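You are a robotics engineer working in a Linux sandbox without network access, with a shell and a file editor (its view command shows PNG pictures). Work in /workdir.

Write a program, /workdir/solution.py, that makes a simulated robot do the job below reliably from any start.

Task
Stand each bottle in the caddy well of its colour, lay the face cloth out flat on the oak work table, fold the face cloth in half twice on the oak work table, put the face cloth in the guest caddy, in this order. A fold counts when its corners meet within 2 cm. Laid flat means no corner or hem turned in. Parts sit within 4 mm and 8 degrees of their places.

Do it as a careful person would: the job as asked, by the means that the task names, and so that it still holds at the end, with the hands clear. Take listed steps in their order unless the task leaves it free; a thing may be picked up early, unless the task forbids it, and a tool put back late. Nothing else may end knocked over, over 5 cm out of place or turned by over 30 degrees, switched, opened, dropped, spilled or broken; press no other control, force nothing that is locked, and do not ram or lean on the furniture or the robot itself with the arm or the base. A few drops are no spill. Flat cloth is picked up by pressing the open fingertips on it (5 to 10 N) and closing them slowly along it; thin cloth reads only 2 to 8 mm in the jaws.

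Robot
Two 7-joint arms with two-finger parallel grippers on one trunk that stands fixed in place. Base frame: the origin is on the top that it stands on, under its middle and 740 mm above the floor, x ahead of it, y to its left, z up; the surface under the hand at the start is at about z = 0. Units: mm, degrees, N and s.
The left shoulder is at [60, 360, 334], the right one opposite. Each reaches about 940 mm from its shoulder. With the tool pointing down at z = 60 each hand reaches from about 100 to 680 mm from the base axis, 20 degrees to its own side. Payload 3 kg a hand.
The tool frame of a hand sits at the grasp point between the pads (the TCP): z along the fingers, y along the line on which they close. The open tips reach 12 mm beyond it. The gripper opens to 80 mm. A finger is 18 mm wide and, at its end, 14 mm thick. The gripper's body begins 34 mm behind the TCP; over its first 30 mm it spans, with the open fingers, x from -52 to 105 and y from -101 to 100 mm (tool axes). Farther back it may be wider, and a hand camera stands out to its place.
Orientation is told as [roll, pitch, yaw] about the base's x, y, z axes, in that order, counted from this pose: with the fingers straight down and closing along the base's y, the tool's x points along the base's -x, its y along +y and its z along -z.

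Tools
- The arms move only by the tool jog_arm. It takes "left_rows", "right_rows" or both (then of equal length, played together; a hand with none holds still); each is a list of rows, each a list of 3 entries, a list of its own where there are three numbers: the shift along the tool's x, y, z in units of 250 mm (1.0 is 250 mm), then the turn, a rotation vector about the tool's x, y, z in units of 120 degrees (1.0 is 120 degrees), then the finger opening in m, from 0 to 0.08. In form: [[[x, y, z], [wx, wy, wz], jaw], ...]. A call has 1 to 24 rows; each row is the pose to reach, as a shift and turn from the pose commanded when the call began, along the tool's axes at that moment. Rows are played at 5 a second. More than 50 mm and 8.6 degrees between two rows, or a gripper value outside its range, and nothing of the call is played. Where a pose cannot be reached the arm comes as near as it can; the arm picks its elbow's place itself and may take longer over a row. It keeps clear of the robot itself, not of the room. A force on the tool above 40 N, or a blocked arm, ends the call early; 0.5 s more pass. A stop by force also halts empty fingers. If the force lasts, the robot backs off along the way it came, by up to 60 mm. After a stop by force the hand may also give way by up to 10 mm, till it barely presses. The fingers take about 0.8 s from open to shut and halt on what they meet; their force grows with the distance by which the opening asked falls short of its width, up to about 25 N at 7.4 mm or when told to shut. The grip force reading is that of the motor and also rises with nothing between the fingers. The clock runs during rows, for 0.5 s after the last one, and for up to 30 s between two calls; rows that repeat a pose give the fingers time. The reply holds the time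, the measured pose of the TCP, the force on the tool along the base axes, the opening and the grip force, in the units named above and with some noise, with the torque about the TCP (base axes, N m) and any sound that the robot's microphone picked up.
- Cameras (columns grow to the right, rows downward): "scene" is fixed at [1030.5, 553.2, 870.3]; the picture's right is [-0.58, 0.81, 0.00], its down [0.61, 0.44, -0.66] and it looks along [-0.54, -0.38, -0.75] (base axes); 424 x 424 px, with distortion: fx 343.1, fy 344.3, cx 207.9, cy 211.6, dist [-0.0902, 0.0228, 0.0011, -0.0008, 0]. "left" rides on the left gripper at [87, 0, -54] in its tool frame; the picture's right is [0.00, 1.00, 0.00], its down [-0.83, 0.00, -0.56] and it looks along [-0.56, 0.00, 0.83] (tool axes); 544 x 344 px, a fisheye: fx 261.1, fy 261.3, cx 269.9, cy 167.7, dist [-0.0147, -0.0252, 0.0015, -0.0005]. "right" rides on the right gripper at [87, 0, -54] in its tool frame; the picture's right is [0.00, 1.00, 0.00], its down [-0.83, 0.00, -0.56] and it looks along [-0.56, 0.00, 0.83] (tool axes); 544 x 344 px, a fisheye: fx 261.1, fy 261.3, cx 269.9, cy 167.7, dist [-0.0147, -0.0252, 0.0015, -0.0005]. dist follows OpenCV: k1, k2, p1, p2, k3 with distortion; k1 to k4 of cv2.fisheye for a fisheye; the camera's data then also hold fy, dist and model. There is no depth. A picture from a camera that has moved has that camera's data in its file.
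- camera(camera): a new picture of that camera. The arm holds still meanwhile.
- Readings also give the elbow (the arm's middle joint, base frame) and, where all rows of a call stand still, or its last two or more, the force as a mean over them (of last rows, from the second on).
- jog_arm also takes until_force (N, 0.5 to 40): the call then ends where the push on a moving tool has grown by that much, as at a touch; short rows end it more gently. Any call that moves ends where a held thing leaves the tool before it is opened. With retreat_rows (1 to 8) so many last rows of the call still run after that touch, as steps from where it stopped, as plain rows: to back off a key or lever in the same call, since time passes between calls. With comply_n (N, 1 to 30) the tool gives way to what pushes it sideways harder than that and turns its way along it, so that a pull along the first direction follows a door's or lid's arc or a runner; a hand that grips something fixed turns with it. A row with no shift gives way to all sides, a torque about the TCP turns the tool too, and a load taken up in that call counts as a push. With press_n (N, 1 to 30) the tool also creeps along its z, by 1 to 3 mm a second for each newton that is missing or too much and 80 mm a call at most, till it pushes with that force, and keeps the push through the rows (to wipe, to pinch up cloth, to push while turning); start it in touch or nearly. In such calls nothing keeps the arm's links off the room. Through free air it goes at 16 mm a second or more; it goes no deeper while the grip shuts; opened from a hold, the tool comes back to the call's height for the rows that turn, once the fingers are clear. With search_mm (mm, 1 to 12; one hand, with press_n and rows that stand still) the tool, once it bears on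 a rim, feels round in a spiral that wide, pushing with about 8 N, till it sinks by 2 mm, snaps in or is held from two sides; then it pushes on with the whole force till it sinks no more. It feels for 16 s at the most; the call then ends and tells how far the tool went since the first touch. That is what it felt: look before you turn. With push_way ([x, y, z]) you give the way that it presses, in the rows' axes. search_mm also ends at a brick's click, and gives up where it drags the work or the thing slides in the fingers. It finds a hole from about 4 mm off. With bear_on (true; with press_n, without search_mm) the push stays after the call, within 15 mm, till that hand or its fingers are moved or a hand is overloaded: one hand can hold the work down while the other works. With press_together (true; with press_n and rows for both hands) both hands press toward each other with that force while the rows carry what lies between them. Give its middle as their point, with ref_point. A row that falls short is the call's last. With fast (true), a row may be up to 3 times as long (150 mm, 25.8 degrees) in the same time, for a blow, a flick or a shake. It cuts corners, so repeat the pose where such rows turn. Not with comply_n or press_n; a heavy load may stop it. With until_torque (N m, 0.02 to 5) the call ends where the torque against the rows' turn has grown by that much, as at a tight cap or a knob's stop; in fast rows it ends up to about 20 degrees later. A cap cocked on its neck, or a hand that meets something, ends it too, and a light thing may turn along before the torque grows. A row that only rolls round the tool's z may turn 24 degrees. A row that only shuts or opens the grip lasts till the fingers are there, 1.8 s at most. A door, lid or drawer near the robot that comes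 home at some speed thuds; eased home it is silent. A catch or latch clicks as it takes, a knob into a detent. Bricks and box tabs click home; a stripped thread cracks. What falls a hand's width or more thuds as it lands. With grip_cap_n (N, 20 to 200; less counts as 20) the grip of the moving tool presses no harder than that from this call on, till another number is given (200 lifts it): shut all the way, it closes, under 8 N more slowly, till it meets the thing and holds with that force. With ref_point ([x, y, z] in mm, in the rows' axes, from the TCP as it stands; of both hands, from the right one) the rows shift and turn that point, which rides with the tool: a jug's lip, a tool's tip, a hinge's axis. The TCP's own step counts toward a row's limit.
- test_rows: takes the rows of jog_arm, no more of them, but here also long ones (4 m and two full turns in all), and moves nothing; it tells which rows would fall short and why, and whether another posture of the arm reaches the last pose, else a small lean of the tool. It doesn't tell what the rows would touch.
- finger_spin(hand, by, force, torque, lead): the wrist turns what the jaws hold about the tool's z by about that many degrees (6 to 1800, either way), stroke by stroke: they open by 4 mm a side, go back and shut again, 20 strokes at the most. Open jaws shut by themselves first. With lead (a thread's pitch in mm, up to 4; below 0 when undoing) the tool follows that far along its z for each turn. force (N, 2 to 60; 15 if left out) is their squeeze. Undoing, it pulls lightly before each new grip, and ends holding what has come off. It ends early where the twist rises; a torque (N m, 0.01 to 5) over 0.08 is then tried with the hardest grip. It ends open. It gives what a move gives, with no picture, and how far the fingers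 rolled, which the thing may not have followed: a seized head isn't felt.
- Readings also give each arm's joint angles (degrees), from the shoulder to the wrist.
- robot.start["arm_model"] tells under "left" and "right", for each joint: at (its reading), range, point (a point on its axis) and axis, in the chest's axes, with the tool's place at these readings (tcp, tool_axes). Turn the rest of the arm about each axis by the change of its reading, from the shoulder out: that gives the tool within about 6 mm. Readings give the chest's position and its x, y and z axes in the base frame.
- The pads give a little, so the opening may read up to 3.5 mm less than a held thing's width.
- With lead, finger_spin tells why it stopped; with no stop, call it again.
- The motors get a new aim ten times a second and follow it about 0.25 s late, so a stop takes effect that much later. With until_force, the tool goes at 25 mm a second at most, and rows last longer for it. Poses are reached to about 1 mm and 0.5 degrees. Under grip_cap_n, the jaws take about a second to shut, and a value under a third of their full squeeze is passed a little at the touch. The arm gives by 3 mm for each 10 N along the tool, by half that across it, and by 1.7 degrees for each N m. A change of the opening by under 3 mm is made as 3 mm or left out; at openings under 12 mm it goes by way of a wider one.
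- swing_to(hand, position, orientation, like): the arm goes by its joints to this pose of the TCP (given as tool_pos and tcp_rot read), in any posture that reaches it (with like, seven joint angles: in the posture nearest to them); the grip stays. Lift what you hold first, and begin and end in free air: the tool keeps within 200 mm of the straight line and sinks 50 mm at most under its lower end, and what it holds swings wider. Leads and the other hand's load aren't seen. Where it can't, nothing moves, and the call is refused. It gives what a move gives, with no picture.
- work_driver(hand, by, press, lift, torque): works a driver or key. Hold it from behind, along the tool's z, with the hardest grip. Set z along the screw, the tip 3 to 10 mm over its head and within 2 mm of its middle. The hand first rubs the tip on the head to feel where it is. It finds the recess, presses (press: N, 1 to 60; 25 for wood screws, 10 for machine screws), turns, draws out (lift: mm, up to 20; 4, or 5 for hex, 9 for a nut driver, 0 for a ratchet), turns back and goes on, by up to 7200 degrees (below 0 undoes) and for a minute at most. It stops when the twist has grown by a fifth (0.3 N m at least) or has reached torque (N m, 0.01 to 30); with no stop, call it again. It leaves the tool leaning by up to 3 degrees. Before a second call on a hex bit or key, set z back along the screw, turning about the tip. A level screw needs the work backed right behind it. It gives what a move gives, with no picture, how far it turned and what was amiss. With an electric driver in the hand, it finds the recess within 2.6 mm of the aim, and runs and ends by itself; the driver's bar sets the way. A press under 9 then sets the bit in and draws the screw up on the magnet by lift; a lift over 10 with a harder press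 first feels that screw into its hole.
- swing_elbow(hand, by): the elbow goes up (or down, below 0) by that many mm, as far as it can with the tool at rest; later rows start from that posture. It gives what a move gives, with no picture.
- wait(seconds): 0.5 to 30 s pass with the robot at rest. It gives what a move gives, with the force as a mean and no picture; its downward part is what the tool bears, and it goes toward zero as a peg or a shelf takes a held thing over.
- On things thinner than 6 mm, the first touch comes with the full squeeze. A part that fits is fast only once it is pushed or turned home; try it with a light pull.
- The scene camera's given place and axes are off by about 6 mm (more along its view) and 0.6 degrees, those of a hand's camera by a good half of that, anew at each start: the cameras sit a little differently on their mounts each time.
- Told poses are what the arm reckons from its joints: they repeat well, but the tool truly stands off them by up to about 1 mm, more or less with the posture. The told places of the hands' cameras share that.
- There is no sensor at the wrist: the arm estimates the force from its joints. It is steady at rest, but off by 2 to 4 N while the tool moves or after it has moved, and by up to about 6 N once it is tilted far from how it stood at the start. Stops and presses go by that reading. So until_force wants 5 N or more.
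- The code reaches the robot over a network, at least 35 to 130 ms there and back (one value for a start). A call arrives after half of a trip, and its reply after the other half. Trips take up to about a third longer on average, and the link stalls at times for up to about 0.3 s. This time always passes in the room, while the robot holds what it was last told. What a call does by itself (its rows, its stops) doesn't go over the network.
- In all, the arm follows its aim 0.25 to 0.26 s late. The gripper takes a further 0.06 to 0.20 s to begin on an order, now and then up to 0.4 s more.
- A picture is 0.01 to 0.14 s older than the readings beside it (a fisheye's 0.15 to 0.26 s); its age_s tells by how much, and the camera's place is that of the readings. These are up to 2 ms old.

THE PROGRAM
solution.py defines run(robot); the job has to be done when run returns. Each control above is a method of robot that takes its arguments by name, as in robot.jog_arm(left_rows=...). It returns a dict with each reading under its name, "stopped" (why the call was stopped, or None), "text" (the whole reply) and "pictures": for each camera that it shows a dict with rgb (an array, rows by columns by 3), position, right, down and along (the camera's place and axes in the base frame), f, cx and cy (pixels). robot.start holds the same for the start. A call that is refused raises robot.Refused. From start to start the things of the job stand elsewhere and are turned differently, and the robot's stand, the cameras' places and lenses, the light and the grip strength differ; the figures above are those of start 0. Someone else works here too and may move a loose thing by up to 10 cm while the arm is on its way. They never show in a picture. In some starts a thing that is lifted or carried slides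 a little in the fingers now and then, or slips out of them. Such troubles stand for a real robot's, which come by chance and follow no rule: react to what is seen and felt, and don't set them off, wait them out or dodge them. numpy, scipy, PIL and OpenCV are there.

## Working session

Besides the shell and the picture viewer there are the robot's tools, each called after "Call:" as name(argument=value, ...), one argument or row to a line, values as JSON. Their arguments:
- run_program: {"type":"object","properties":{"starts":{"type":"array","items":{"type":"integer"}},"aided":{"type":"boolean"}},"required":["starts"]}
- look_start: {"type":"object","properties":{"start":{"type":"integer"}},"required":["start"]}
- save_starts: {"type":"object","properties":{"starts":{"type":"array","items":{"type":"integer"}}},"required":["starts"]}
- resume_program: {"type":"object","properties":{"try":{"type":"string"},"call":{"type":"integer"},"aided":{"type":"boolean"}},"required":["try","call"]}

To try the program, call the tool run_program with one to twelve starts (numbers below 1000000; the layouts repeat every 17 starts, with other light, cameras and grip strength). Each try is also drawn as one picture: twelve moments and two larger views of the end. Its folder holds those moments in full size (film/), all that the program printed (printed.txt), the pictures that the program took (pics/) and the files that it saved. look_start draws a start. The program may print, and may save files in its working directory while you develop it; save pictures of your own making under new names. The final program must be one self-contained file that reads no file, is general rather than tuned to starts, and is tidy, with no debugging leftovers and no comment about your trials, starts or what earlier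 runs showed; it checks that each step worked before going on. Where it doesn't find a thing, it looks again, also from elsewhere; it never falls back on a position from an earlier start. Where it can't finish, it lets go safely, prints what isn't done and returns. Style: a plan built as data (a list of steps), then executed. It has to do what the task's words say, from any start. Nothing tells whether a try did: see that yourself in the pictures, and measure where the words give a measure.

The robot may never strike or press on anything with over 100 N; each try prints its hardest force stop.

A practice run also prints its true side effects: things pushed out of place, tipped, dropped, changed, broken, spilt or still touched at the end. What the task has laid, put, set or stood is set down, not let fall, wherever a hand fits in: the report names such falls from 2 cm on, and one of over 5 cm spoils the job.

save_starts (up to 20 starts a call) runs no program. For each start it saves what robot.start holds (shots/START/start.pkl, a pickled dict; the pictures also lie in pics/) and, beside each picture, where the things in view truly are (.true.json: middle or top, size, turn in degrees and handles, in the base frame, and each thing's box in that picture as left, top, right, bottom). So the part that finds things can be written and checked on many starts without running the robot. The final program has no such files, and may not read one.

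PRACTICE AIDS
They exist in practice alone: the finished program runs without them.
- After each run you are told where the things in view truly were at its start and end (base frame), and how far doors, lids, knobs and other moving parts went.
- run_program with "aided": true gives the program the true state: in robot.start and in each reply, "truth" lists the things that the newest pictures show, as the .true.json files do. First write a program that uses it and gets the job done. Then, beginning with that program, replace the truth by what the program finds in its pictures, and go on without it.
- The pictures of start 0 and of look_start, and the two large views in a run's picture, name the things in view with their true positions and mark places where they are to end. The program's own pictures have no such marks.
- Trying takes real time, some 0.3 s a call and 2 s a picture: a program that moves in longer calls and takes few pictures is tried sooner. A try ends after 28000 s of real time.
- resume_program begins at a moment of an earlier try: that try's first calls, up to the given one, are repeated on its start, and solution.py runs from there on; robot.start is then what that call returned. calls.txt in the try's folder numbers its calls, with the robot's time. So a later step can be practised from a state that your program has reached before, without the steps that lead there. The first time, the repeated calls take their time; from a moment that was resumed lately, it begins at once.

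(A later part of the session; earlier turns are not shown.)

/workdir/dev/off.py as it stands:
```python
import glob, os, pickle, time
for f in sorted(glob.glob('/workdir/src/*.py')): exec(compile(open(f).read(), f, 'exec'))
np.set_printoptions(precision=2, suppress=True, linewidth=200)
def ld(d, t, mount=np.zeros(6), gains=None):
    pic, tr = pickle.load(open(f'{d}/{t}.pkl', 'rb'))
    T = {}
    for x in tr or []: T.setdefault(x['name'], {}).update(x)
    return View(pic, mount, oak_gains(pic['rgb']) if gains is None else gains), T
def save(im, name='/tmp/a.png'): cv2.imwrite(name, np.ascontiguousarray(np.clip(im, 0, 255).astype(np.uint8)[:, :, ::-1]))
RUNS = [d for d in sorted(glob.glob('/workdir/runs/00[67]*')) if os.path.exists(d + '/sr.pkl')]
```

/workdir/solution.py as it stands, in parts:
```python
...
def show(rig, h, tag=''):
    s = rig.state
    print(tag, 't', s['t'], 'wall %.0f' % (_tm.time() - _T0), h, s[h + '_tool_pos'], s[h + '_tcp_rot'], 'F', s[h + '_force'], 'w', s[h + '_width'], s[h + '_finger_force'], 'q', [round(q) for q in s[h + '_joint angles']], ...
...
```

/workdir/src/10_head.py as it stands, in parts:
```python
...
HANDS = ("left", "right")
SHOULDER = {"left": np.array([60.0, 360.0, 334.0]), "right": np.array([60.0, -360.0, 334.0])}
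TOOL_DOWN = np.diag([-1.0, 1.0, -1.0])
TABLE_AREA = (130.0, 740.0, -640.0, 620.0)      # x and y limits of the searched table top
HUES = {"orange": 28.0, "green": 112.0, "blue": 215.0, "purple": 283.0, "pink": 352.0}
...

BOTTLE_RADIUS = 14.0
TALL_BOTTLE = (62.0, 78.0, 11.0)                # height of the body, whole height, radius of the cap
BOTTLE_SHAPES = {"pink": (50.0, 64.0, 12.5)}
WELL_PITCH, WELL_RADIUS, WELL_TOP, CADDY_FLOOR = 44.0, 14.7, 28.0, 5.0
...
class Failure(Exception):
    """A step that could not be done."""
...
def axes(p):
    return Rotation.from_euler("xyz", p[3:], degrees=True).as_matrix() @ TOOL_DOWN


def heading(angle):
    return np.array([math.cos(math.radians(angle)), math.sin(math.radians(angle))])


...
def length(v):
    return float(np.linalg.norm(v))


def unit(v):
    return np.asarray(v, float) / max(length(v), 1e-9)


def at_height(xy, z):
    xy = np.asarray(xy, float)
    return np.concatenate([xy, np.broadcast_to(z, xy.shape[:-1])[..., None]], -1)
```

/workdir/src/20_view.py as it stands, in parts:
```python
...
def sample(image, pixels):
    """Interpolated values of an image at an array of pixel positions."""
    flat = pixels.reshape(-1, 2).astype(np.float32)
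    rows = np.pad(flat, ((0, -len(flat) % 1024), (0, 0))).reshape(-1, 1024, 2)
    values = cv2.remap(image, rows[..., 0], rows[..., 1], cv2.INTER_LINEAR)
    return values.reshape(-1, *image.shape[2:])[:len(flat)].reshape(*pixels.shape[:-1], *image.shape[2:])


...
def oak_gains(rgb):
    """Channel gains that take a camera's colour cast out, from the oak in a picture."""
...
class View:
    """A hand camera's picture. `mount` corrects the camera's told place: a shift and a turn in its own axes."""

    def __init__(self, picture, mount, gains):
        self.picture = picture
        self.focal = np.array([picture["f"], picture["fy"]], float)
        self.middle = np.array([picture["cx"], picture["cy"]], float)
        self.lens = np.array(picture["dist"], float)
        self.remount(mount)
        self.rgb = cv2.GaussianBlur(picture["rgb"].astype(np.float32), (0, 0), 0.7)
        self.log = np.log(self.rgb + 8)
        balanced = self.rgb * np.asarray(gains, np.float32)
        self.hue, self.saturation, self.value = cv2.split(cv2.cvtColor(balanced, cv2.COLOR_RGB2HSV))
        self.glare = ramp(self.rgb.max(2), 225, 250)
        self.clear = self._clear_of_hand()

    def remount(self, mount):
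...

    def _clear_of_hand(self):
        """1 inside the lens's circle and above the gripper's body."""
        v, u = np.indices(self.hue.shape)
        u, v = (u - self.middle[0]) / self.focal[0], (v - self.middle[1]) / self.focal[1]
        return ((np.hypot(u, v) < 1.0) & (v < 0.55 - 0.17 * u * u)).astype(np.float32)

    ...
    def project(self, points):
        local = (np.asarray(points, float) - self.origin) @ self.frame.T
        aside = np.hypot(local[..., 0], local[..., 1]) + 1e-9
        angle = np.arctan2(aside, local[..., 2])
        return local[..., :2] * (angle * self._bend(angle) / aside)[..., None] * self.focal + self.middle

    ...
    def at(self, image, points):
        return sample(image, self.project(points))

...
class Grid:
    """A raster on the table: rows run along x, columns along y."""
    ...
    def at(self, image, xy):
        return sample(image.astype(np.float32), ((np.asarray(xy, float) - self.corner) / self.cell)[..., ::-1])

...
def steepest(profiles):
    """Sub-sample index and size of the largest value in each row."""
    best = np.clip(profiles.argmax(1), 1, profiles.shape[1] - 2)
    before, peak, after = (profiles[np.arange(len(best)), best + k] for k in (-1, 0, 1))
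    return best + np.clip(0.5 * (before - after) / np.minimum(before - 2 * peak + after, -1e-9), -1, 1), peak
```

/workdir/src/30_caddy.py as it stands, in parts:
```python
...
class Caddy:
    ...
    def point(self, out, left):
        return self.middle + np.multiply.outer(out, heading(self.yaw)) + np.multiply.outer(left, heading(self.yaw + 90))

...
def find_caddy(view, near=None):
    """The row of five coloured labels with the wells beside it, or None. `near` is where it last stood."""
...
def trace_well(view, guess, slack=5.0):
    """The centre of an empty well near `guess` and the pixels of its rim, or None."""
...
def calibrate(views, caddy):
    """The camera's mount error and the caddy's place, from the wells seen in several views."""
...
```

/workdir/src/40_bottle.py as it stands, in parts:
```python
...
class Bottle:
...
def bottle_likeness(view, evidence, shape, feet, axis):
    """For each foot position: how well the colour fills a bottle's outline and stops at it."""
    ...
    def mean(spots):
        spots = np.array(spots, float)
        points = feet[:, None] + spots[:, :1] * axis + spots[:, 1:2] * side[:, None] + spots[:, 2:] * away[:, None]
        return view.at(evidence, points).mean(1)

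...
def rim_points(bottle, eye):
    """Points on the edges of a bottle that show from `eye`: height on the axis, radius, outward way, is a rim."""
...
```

View /tmp/a.png

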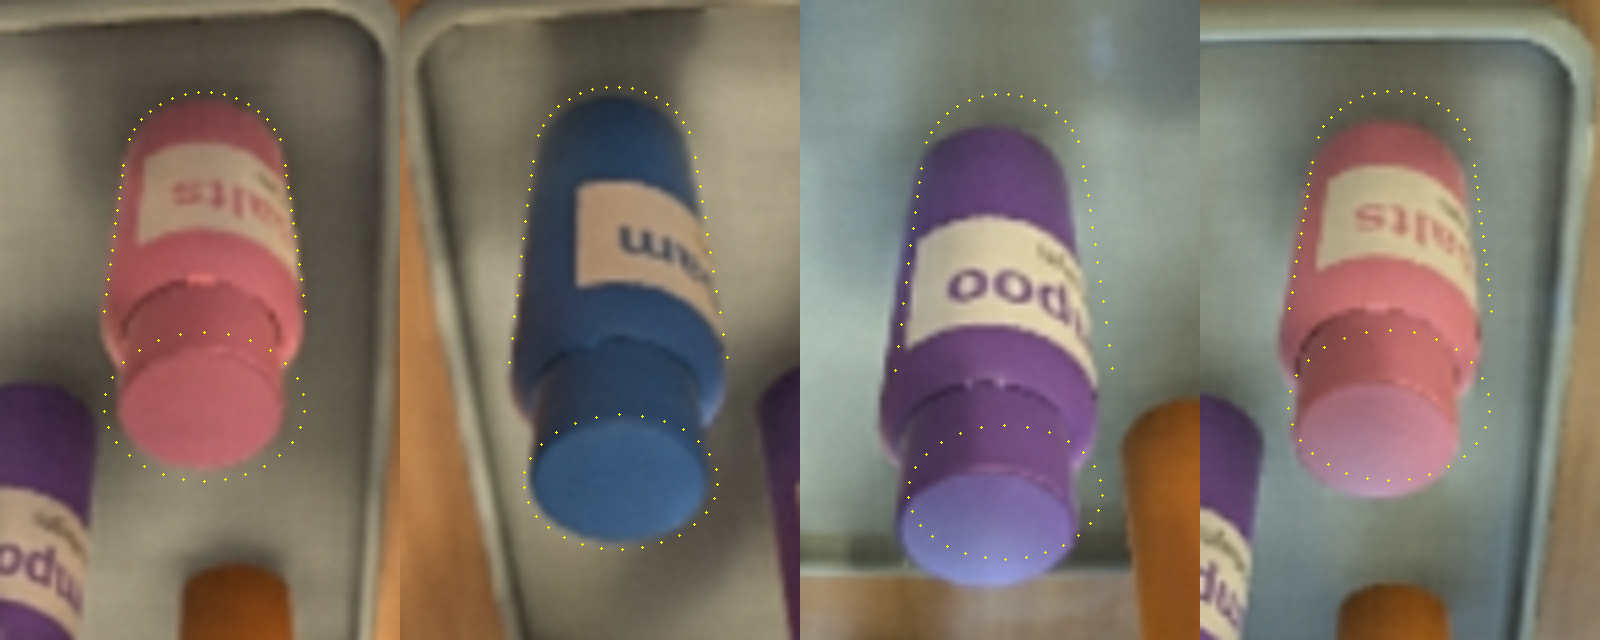

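```bash
cd /workdir/src; python3 - <<'EOF'
p='10_head.py'; s=open(p).read()
s=s.replace('BOTTLE_RADIUS = 14.0','BOTTLE_RADIUS = 13.7').replace('(62.0, 78.0, 11.0)','(58.0, 78.0, 10.0)').replace('(50.0, 64.0, 12.5)','(44.0, 64.0, 10.0)')
s+='''

def stretch(hand, p):
    """Distance from the shoulder to the wrist's centre at a tool pose."""
    along = axes(p)[:, 2]
    to_shoulder = SHOULDER[hand] - (p[:3] - 207 * along)
    axial = to_shoulder @ along
    return math.hypot(axial, length(to_shoulder - axial * along) - 88)


def reaches(hand, *poses):
    return all(STRETCH[0] <= stretch(hand, p) <= STRETCH[1] for p in poses)


def raised(p, by):
    return p + [0, 0, by, 0, 0, 0]
'''
s=s.replace('TOOL_DOWN =','STRETCH = (240.0, 700.0)                        # usable distance from shoulder to wrist\nTOOL_DOWN =')
open(p,'w').write(s)
p='20_view.py'; s=open(p).read()
s=s.replace('def __init__(self, picture, mount, gains):','def __init__(self, picture, mount, gains, opening):')
s=s.replace('self._clear_of_hand()\n','self._clear_of_hand(opening)\n').replace('def _clear_of_hand(self):','def _clear_of_hand(self, opening):')
s=s.replace('''"""1 inside the lens's circle and above the gripper's body."""''','''"""1 inside the lens's circle where neither the fingers nor the gripper's body show."""''')
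s=s.replace('''        return ((np.hypot(u, v) < 1.0) & (v < 0.55 - 0.17 * u * u)).astype(np.float32)''','''        aside = np.abs(u) - opening / 215
        fingers = (v > 0.24) & (aside > -0.05) & (aside < 0.17 + 1.2 * (v - 0.24))
        return ((np.hypot(u, v) < 1.0) & (v < 0.53 - 0.17 * u * u) & ~fingers).astype(np.float32)''')
open(p,'w').write(s)
p='../dev/off.py'; s=open(p).read()
s=s.replace("if gains is None else gains), T","if gains is None else gains, pic.get('opening', 80.)), T"); open(p,'w').write(s)
EOF
cat >> 40_bottle.py <<'EOF'


def find_standing(view, colour, area=TABLE_AREA, cell=4.0, skip=None):
    """The likeliest upright bottle of a colour within an area, and how likely it is."""
    places = Grid(area, cell).xy.reshape(-1, 2)
    evidence = view.evidence(colour)
    if skip:
        places = places[~skip(places)]
    places = places[view.at(cv2.dilate(evidence, np.ones((31, 31))), at_height(places, 40.0)) > 0.3]
    if not len(places):
        return None, 0.0
    bottle = Bottle(colour, np.zeros(3), UP)
    feet = at_height(places, 3.0)
    score = bottle_likeness(view, evidence, bottle.shape, feet, UP)
    bottle.foot = feet[score.argmax()]
    return bottle, float(score.max())


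def fit_bottle(view, bottle, moves, spans=(7, 4, 2.5)):
    """Fit a bottle's outline to the edges in a picture.

    `moves` lists the ways in which it may differ from the guess, each as a shift of the foot, a change of the
    axis and the usual size of that move. Returns the bottle and the share of its outline that was found.
    """
    shifts, leans, sizes = (np.array(column, float) for column in zip(*moves))

    def moved(p):
        return Bottle(bottle.colour, bottle.foot + p @ shifts, unit(bottle.axis + p @ leans))

    p, found = np.zeros(len(moves)), 0.0
    for span in spans:
        guess = moved(p)
        heights, radii, outward, rims = rim_points(guess, view.origin)
        around = outward * radii[:, None]
        points = guess.foot + np.outer(heights, guess.axis) + around
        pixels = view.project(points)
        tangent = view.project(points + np.where(rims[:, None], np.cross(guess.axis, outward), guess.axis)) - pixels
        normal = tangent[:, ::-1] * [1, -1] / np.linalg.norm(tangent, axis=1, keepdims=True)
        steps = np.arange(-span, span + 0.01, 0.5)
        profiles = sample(np.sqrt(view.rgb), pixels[:, None] + normal[:, None] * steps[:, None])
        slope = np.gradient(profiles, axis=1)
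        change = np.linalg.norm(slope - 0.6 * slope.mean(2, keepdims=True), axis=2)
        index, strength = steepest(change * np.exp(-0.5 * (steps / span) ** 2))
        visible = sample(view.clear, pixels) > 0.9
        used = visible & (strength > 0.06)
        if used.sum() < 12:
            return guess, 0.0
        edges = pixels + normal * (steps[0] + 0.5 * index)[:, None]

        def misfit(q):
            trial = moved(q)
            off = ((view.project(trial.foot + np.outer(heights, trial.axis) + around) - edges) * normal).sum(1)
            return np.concatenate([off[used], q / sizes])

        fit = least_squares(misfit, p, loss="cauchy", f_scale=span / 4)
        p, found = fit.x, (np.abs(fit.fun[:used.sum()]) < 1.2).sum() / visible.sum()
    return moved(p), found
EOF
sed -i 's/^TOOL_DOWN = .*/&\nUP = np.array([0.0, 0.0, 1.0])/' 10_head.py
cat > 60_rig.py <<'EOF'


# ---------------------------------------------------------------- the robot

class Rig:
    """The robot, driven by poses in the base frame."""

    def __init__(self, robot):
        self.robot = robot
        self.state = dict(robot.start)
        self.jaw = {hand: 80.0 for hand in HANDS}
        self.mount = {hand: np.zeros(6) for hand in HANDS}
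        self.gains = {hand: oak_gains(robot.start["pictures"][hand]["rgb"]) for hand in HANDS}

    def call(self, control, **arguments):
        reply = getattr(self.robot, control)(**arguments)
        self.state.update(reply)
        return reply

    def pose(self, hand):
        return np.array([*self.state[hand + "_tool_pos"], *self.state[hand + "_tcp_rot"]], float)

    def width(self, hand):
        return self.state[hand + "_width"]

    def look(self, hand):
        picture = self.call("camera", camera=hand)["pictures"][hand]
        return View(picture, self.mount[hand], self.gains[hand], self.width(hand))

    def play(self, tracks, **options):
        """Play lists of (pose, opening), one per hand. False if the robot stopped or fell short."""
        for first in range(0, len(next(iter(tracks.values()))), 24):
            rows = {}
            for hand, track in tracks.items():
                here = self.pose(hand)
                back = axes(here).T
                rows[hand + "_rows"] = [
                    [(back @ (p[:3] - here[:3]) / 250).tolist(),
                     (Rotation.from_matrix(back @ axes(p)).as_rotvec(degrees=True) / 120).tolist(),
                     min(max(float(jaw), 0.0), 80.0) / 1000] for p, jaw in track[first:first + 24]]
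                self.jaw[hand] = track[first:first + 24][-1][1]
            reply = self.call("jog_arm", **rows, **options)
            if reply["stopped"] or "out of reach" in reply["text"]:
                return False
        return True

    def move(self, goals, jaw=None, step=42.0, rest=0, **options):
        """Move each named hand along straight lines through a pose or a list of poses."""
        legs = {hand: [self.pose(hand), *np.atleast_2d(goal)] for hand, goal in goals.items()}
        tracks = {hand: [] for hand in goals}
        for k in range(1, len(next(iter(legs.values())))):
            changes = [way[k] - way[k - 1] for way in legs.values()]
            count = max(1, *(math.ceil(max(length(c[:3]) / step, length(c[3:]) / 7.6)) for c in changes))
            for hand, way in legs.items():
                opening = self.jaw[hand] if jaw is None else jaw
                tracks[hand] += [(self._skirt(hand, p), opening) for p in np.linspace(way[k - 1], way[k], count + 1)[1:]]
        return self.play({hand: track + track[-1:] * rest for hand, track in tracks.items()}, **options)

    @staticmethod
    def _skirt(hand, p):
        """Bend a path outward where it would pass too near the arm's own base."""
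        p = p.copy()
        outward = unit(p[:2] - SHOULDER[hand][:2])
        while stretch(hand, p) < STRETCH[0] - 8:
            p[:2] += outward
        return p

    def travel(self, goals, clearance=0.0, jaw=None, rest=2):
        """Go to poses over whatever stands lower than the TCP height `clearance`."""
        for _ in range(2):
            ways = {}
            for hand, goal in goals.items():
                here = self.pose(hand)
                if length(goal[:2] - here[:2]) < 25:
                    ways[hand] = np.linspace(here, goal, 4)[1:] if len(goals) > 1 else [goal]
                else:
                    ways[hand] = [raised(here, max(clearance - here[2], 0)), raised(goal, max(clearance - goal[2], 0)), goal]
            if self.move(ways, jaw=jaw, rest=rest):
                return
        raise Failure("an arm could not get to its place")

    def settle(self, hand, goal, within=0.3):
        """Take out what is left of a small position error."""
        for _ in range(3):
            if length(self.pose(hand)[:3] - goal[:3]) <= within:
                return
            self.move({hand: goal}, rest=2)

    def grip(self, hands, opening):
        self.play({hand: [(self.pose(hand), opening)] * 3 for hand in hands})

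    def touch(self, hand, goal, force=6.0, step=5.0):
        """Move gently toward a pose; True if something stopped the hand."""
        return not self.move({hand: goal}, step=step, until_force=force)
EOF
cat > 70_job.py <<'EOF'


# ---------------------------------------------------------------- the job: caddy and bottles

PARK = {"left": pose((330, 600), 330), "right": pose((430, -470), 300, 60)}
CADDY_LOOKOUTS = [pose((420, -350), 300, 0, 20), pose((470, -200), 340, 0, 25), pose((470, -480), 340, 0, 25)]
BOTTLE_LOOKOUTS = [("right", pose((400, 190), 270, 90, 0)), ("left", pose((420, 420), 260, 0, 5)),
                   ("right", pose((430, -60), 300, 90, 0)), ("left", pose((560, 330), 300, 0, 10)),
                   ("right", pose((450, -330), 300, 0, 15))]
GRIP_HEIGHT, HOVER, CARRY = 56.0, 112.0, 150.0
STANDING_MOVES = [((1, 0, 0), (0, 0, 0), 8.0), ((0, 1, 0), (0, 0, 0), 8.0), ((0, 0, 1), (0, 0, 0), 3.0)]


class Job:
    def __init__(self, robot):
        self.rig = Rig(robot)
        self.caddy = None
        self.bottles = {}       # the loose bottles, as last seen
        self.stood = []

    def find_the_caddy(self):
        rig = self.rig
        for lookout in CADDY_LOOKOUTS:
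            rig.travel({"right": lookout, "left": PARK["left"]}, 200, jaw=80)
            first = rig.look("right")
            caddy = find_caddy(first)
            if not caddy:
                continue
            views = [first]
            for out, left, z, yaw, pitch in ((0, 0, 150, -60, 20), (15, 0, 135, 0, 0), (0, -10, 150, 90, 20), (0, 60, 125, 90, 0)):
                rig.travel({"right": pose(caddy.point(out, left), z, caddy.yaw + yaw, pitch)})
                views.append(rig.look("right"))
            result = calibrate(views, caddy)
            if result:
                rig.mount["right"], self.caddy = result
                note("calib", *result)
                return
        raise Failure("the caddy was not found")

    def on_well_block(self, places):
        offset = places - self.caddy.middle
        return (np.abs(offset @ heading(self.caddy.yaw) + 20) < 65) & (np.abs(offset @ heading(self.caddy.yaw + 90)) < 150)

    def look_for_bottles(self, wanted):
        rig, missing = self.rig, set(wanted)
        for hand, lookout in BOTTLE_LOOKOUTS:
            self.clear_way(hand)
            rig.travel({hand: lookout}, 200, jaw=80)
            view = rig.look(hand)
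            for colour in set(HUES) - set(self.stood):
                bottle, score = find_standing(view, colour, skip=self.on_well_block)
                note("survey", colour, score, bottle and bottle.foot)
                if score > 0.4:
                    self.bottles[colour] = bottle
                    missing.discard(colour)
            if not missing:
                return
        raise Failure("not found: " + ", ".join(sorted(missing)) + " bottle")

    def clear_way(self, hand):
        """Take the other arm out of the way."""
        other = "left" if hand == "right" else "right"
        if length(self.rig.pose(other)[:3] - PARK[other][:3]) > 20:
            self.rig.travel({other: PARK[other]}, 180, rest=0)

    def bottle_grip(self, hand, bottle):
        """A pose that grips an upright bottle, within reach and clear of its neighbours, or None."""
        others = np.array([b.foot[:2] - bottle.foot[:2] for c, b in self.bottles.items() if c != bottle.colour] + [[999, 999]])
        best = (-99.0, None)
        for pitch in (0,) if hand == "right" else (0, 10, 20):
            for turn in (0, -20, 20, -40, 40, -65, -90):
                yaw = self.caddy.yaw + 90 + turn if hand == "right" else turn
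                grip = pose(bottle.foot, GRIP_HEIGHT, yaw, pitch)
                across, along = np.abs(others @ heading(yaw)), np.abs(others @ heading(yaw + 90))
                room = np.hypot(np.maximum(across - 11, 0), np.maximum(along - 48, 0)).min() - BOTTLE_RADIUS
                merit = min(room, 12) - abs(turn) / 30 - pitch / 5
                if merit > best[0] and reaches(hand, grip, raised(grip, HOVER - GRIP_HEIGHT), raised(grip, CARRY - GRIP_HEIGHT)):
                    best = (merit, grip)
        return best[1]

    def pick_bottle(self, hand, colour):
        """Grip a bottle. Returns it as it sits in the tool's frame, or None if it was not where it was last seen."""
        rig = self.rig
        self.clear_way(hand)
        for _ in range(4):
            bottle = self.bottles[colour]
            grip = self.bottle_grip(hand, bottle)
            if grip is None:
                return None
            rig.travel({hand: raised(grip, HOVER - GRIP_HEIGHT)}, CARRY - 20, jaw=52)
            view = rig.look(hand)
            x, y = bottle.foot[:2]
            seen, score = find_standing(view, colour, (x - 130, x + 130, y - 130, y + 130), 2.0, self.on_well_block)
            if score < 0.35:
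                del self.bottles[colour]
                return None
            self.bottles[colour], found = fit_bottle(view, seen, STANDING_MOVES)
            note("hover", colour, score, found, self.bottles[colour].foot)
            if length(self.bottles[colour].foot[:2] - grip[:2]) < 15:
                break
        else:
            return None
        bottle = self.bottles[colour]
        grip[:2] = bottle.foot[:2]
        rig.move({hand: raised(grip, 42)})
        if rig.touch(hand, grip, force=9):
            rig.move({hand: raised(grip, HOVER - GRIP_HEIGHT)})
            return None
        rig.settle(hand, grip, 0.5)
        rig.grip([hand], 0)
        if not 22 < rig.width(hand) < 31:
            rig.grip([hand], 52)
            rig.move({hand: raised(grip, HOVER - GRIP_HEIGHT)})
            return None
        del self.bottles[colour]
        here = rig.pose(hand)
        frame = axes(here)
        return Bottle(colour, frame.T @ (np.array([*here[:2], bottle.foot[2]]) - here[:3]), frame.T @ UP)

    def held_bottle(self, hand, held, view):
        """Where a gripped bottle is now, by the picture."""
        here = self.rig.pose(hand)
        frame = axes(here)
        guess = Bottle(held.colour, here[:3] + frame @ held.foot, frame @ held.axis)
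        swing = length(held.foot) * frame[:, 0]
        moves = [(frame[:, 0], (0, 0, 0), 2.0), (frame[:, 1], (0, 0, 0), 1.0), (UP, (0, 0, 0), 1.0), (-swing, frame[:, 0], 0.03)]
        return fit_bottle(view, guess, moves, (10, 5, 2.5))

    def seat_bottle(self, held):
        rig, colour = self.rig, held.colour
        drop = held.foot[2]
        over = pose(self.caddy.well(colour), WELL_TOP + drop + 12, self.caddy.yaw + 90)
        note("inhand0", held.foot, self.held_bottle("right", held, rig.look("right")))
        rig.travel({"right": over}, 92 + drop)
        view = rig.look("right")
        bottle, found = self.held_bottle("right", held, view)
        well = trace_well(view, self.caddy.well(colour))
        note("over", colour, bottle.foot - rig.pose("right")[:3], bottle.axis, found, well and well[0] - self.caddy.well(colour))
        over[:2] = self.caddy.well(colour) - (bottle.foot[:2] - rig.pose("right")[:2])
        over[2] -= 8
        rig.settle("right", over, 0.25)
        bottom = pose(over, CADDY_FLOOR + drop - 4, over[5])
        rig.touch("right", bottom, 7, step=3)
        note("down", rig.pose("right")[2] - drop, rig.state["right_force"])
        if rig.pose("right")[2] - drop > CADDY_FLOOR + 5:
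            rig.play({"right": [(rig.pose("right"), 0)] * 24}, press_n=8, search_mm=4)
            note("search", rig.pose("right")[:2] - over[:2], rig.pose("right")[2] - drop, rig.state["text"].split("\n")[-1], rig.state["stopped"])
        rig.grip(["right"], 42)
        rig.move({"right": raised(rig.pose("right"), 70)}, rest=2)
        rig.look("right")
        note("end", colour)
        self.stood.append(colour)

    def relay_bottle(self, held):
        rig = self.rig
        spot = np.array([560.0, 90.0])
        here = rig.pose("left")
        goal = pose(spot, here[2] + 12, -20, here[4])
        rig.travel({"left": goal}, CARRY, rest=0)
        rig.touch("left", raised(goal, -24), 6, step=3)
        rig.grip(["left"], 52)
        rig.move({"left": raised(rig.pose("left"), 80)})
        self.bottles[held.colour] = Bottle(held.colour, np.array([*spot, 0.0]), UP)

    def stand_bottle(self, colour):
        for _ in range(6):
            if colour not in self.bottles:
                self.look_for_bottles([colour])
            hand = "left" if self.bottle_grip("right", self.bottles[colour]) is None else "right"
            held = self.pick_bottle(hand, colour)
            if held and hand == "left":
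                self.relay_bottle(held)
            elif held:
                self.seat_bottle(held)
                return
        raise Failure(f"the {colour} bottle could not be stood in its well")
EOF
cat > ../dev/hook.py <<'EOF'


import pickle as _pk, time as _tm
np.set_printoptions(precision=2, suppress=True, linewidth=200)
_T0 = _tm.time()
_NAMES = dict(orange='after sun', blue='bath foam', green='hand wash', pink='bath salts', purple='shampoo')
_RIG = [None]; _N = [0]; _C = [0]
def truth(name):
    out = {}
    for t in _RIG[0].state.get('truth') or []:
        if t['name'] == name: out.update(t)
    return out
def note(*a):
    r = _RIG[0]
    extra = ''
    for x in a:
        if isinstance(x, str) and x in _NAMES:
            t = truth(_NAMES[x] + ' bottle')
            if t: extra = f"TRUE {t['centre'][:2]} {t['foot_top_z'][0]} tilt {t['tilt']}"
        if isinstance(x, str) and x == 'cloth':
            t = truth('face cloth')
            if t: extra = f"TRUE {[[int(v) for v in c] for c in t['own_corners']]} top {t['top_z']} open {t['lies_open']}"
    print(f"[{r.state['t']:.0f}s w{_tm.time() - _T0:.0f} c{_C[0]} p{_N[0]}]", *[round(float(x), 2) if isinstance(x, (float, np.floating)) else x for x in a], extra, flush=True)
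_init, _call = Rig.__init__, Rig.call
def _init2(self, robot):
    _RIG[0] = self; _init(self, robot)
def _call2(self, control, **k):
    rep = _call(self, control, **k); _C[0] += 1
    if control == 'camera':
        _N[0] += 1
        cam = k['camera']; pic = dict(rep['pictures'][cam])
        if cam != 'scene': pic.update(opening=self.width(cam), mount=self.mount[cam], gains=self.gains[cam], pose=self.pose(cam), hand=cam)
        _pk.dump((pic, rep.get('truth')), open(f'p{_N[0]:03d}.pkl', 'wb'))
        cv2.imwrite(f'my_p{_N[0]:03d}.png', pic['rgb'][:, :, ::-1])
    odd = [l for l in rep['text'].split('\n') if not l.startswith(('left_', 'right_', 't:', 'chest', 'left j', 'right j')) and 'changed by as much as was asked' not in l and l.strip()]
    if odd and control != 'camera': note('!', control, [o[:230] for o in odd])
    return rep
Rig.__init__, Rig.call = _init2, _call2
EOF
cat > ../dev/m1.py <<'EOF'
def run(robot):
    job = Job(robot)
    job.find_the_caddy()
    job.look_for_bottles(HUES)
    for c in sorted(HUES, key=lambda c: length(job.bottles[c].foot[:2] - SHOULDER['right'][:2])):
        job.stand_bottle(c)
    job.rig.travel(PARK, 200)
    print('STATE', repr((job.rig.mount['right'].tolist(), job.caddy.middle.tolist(), job.caddy.yaw, job.caddy.colours)))
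    print('.' * 1500)
EOF
cat > ../dev/mk.sh <<'EOF'
#!/bin/bash
cd /workdir; cat src/*.py dev/hook.py dev/$1.py > solution.py; python3 -m py_compile solution.py
EOF
chmod +x ../dev/mk.sh; ../dev/mk.sh m1
```

```text
(no output)
```

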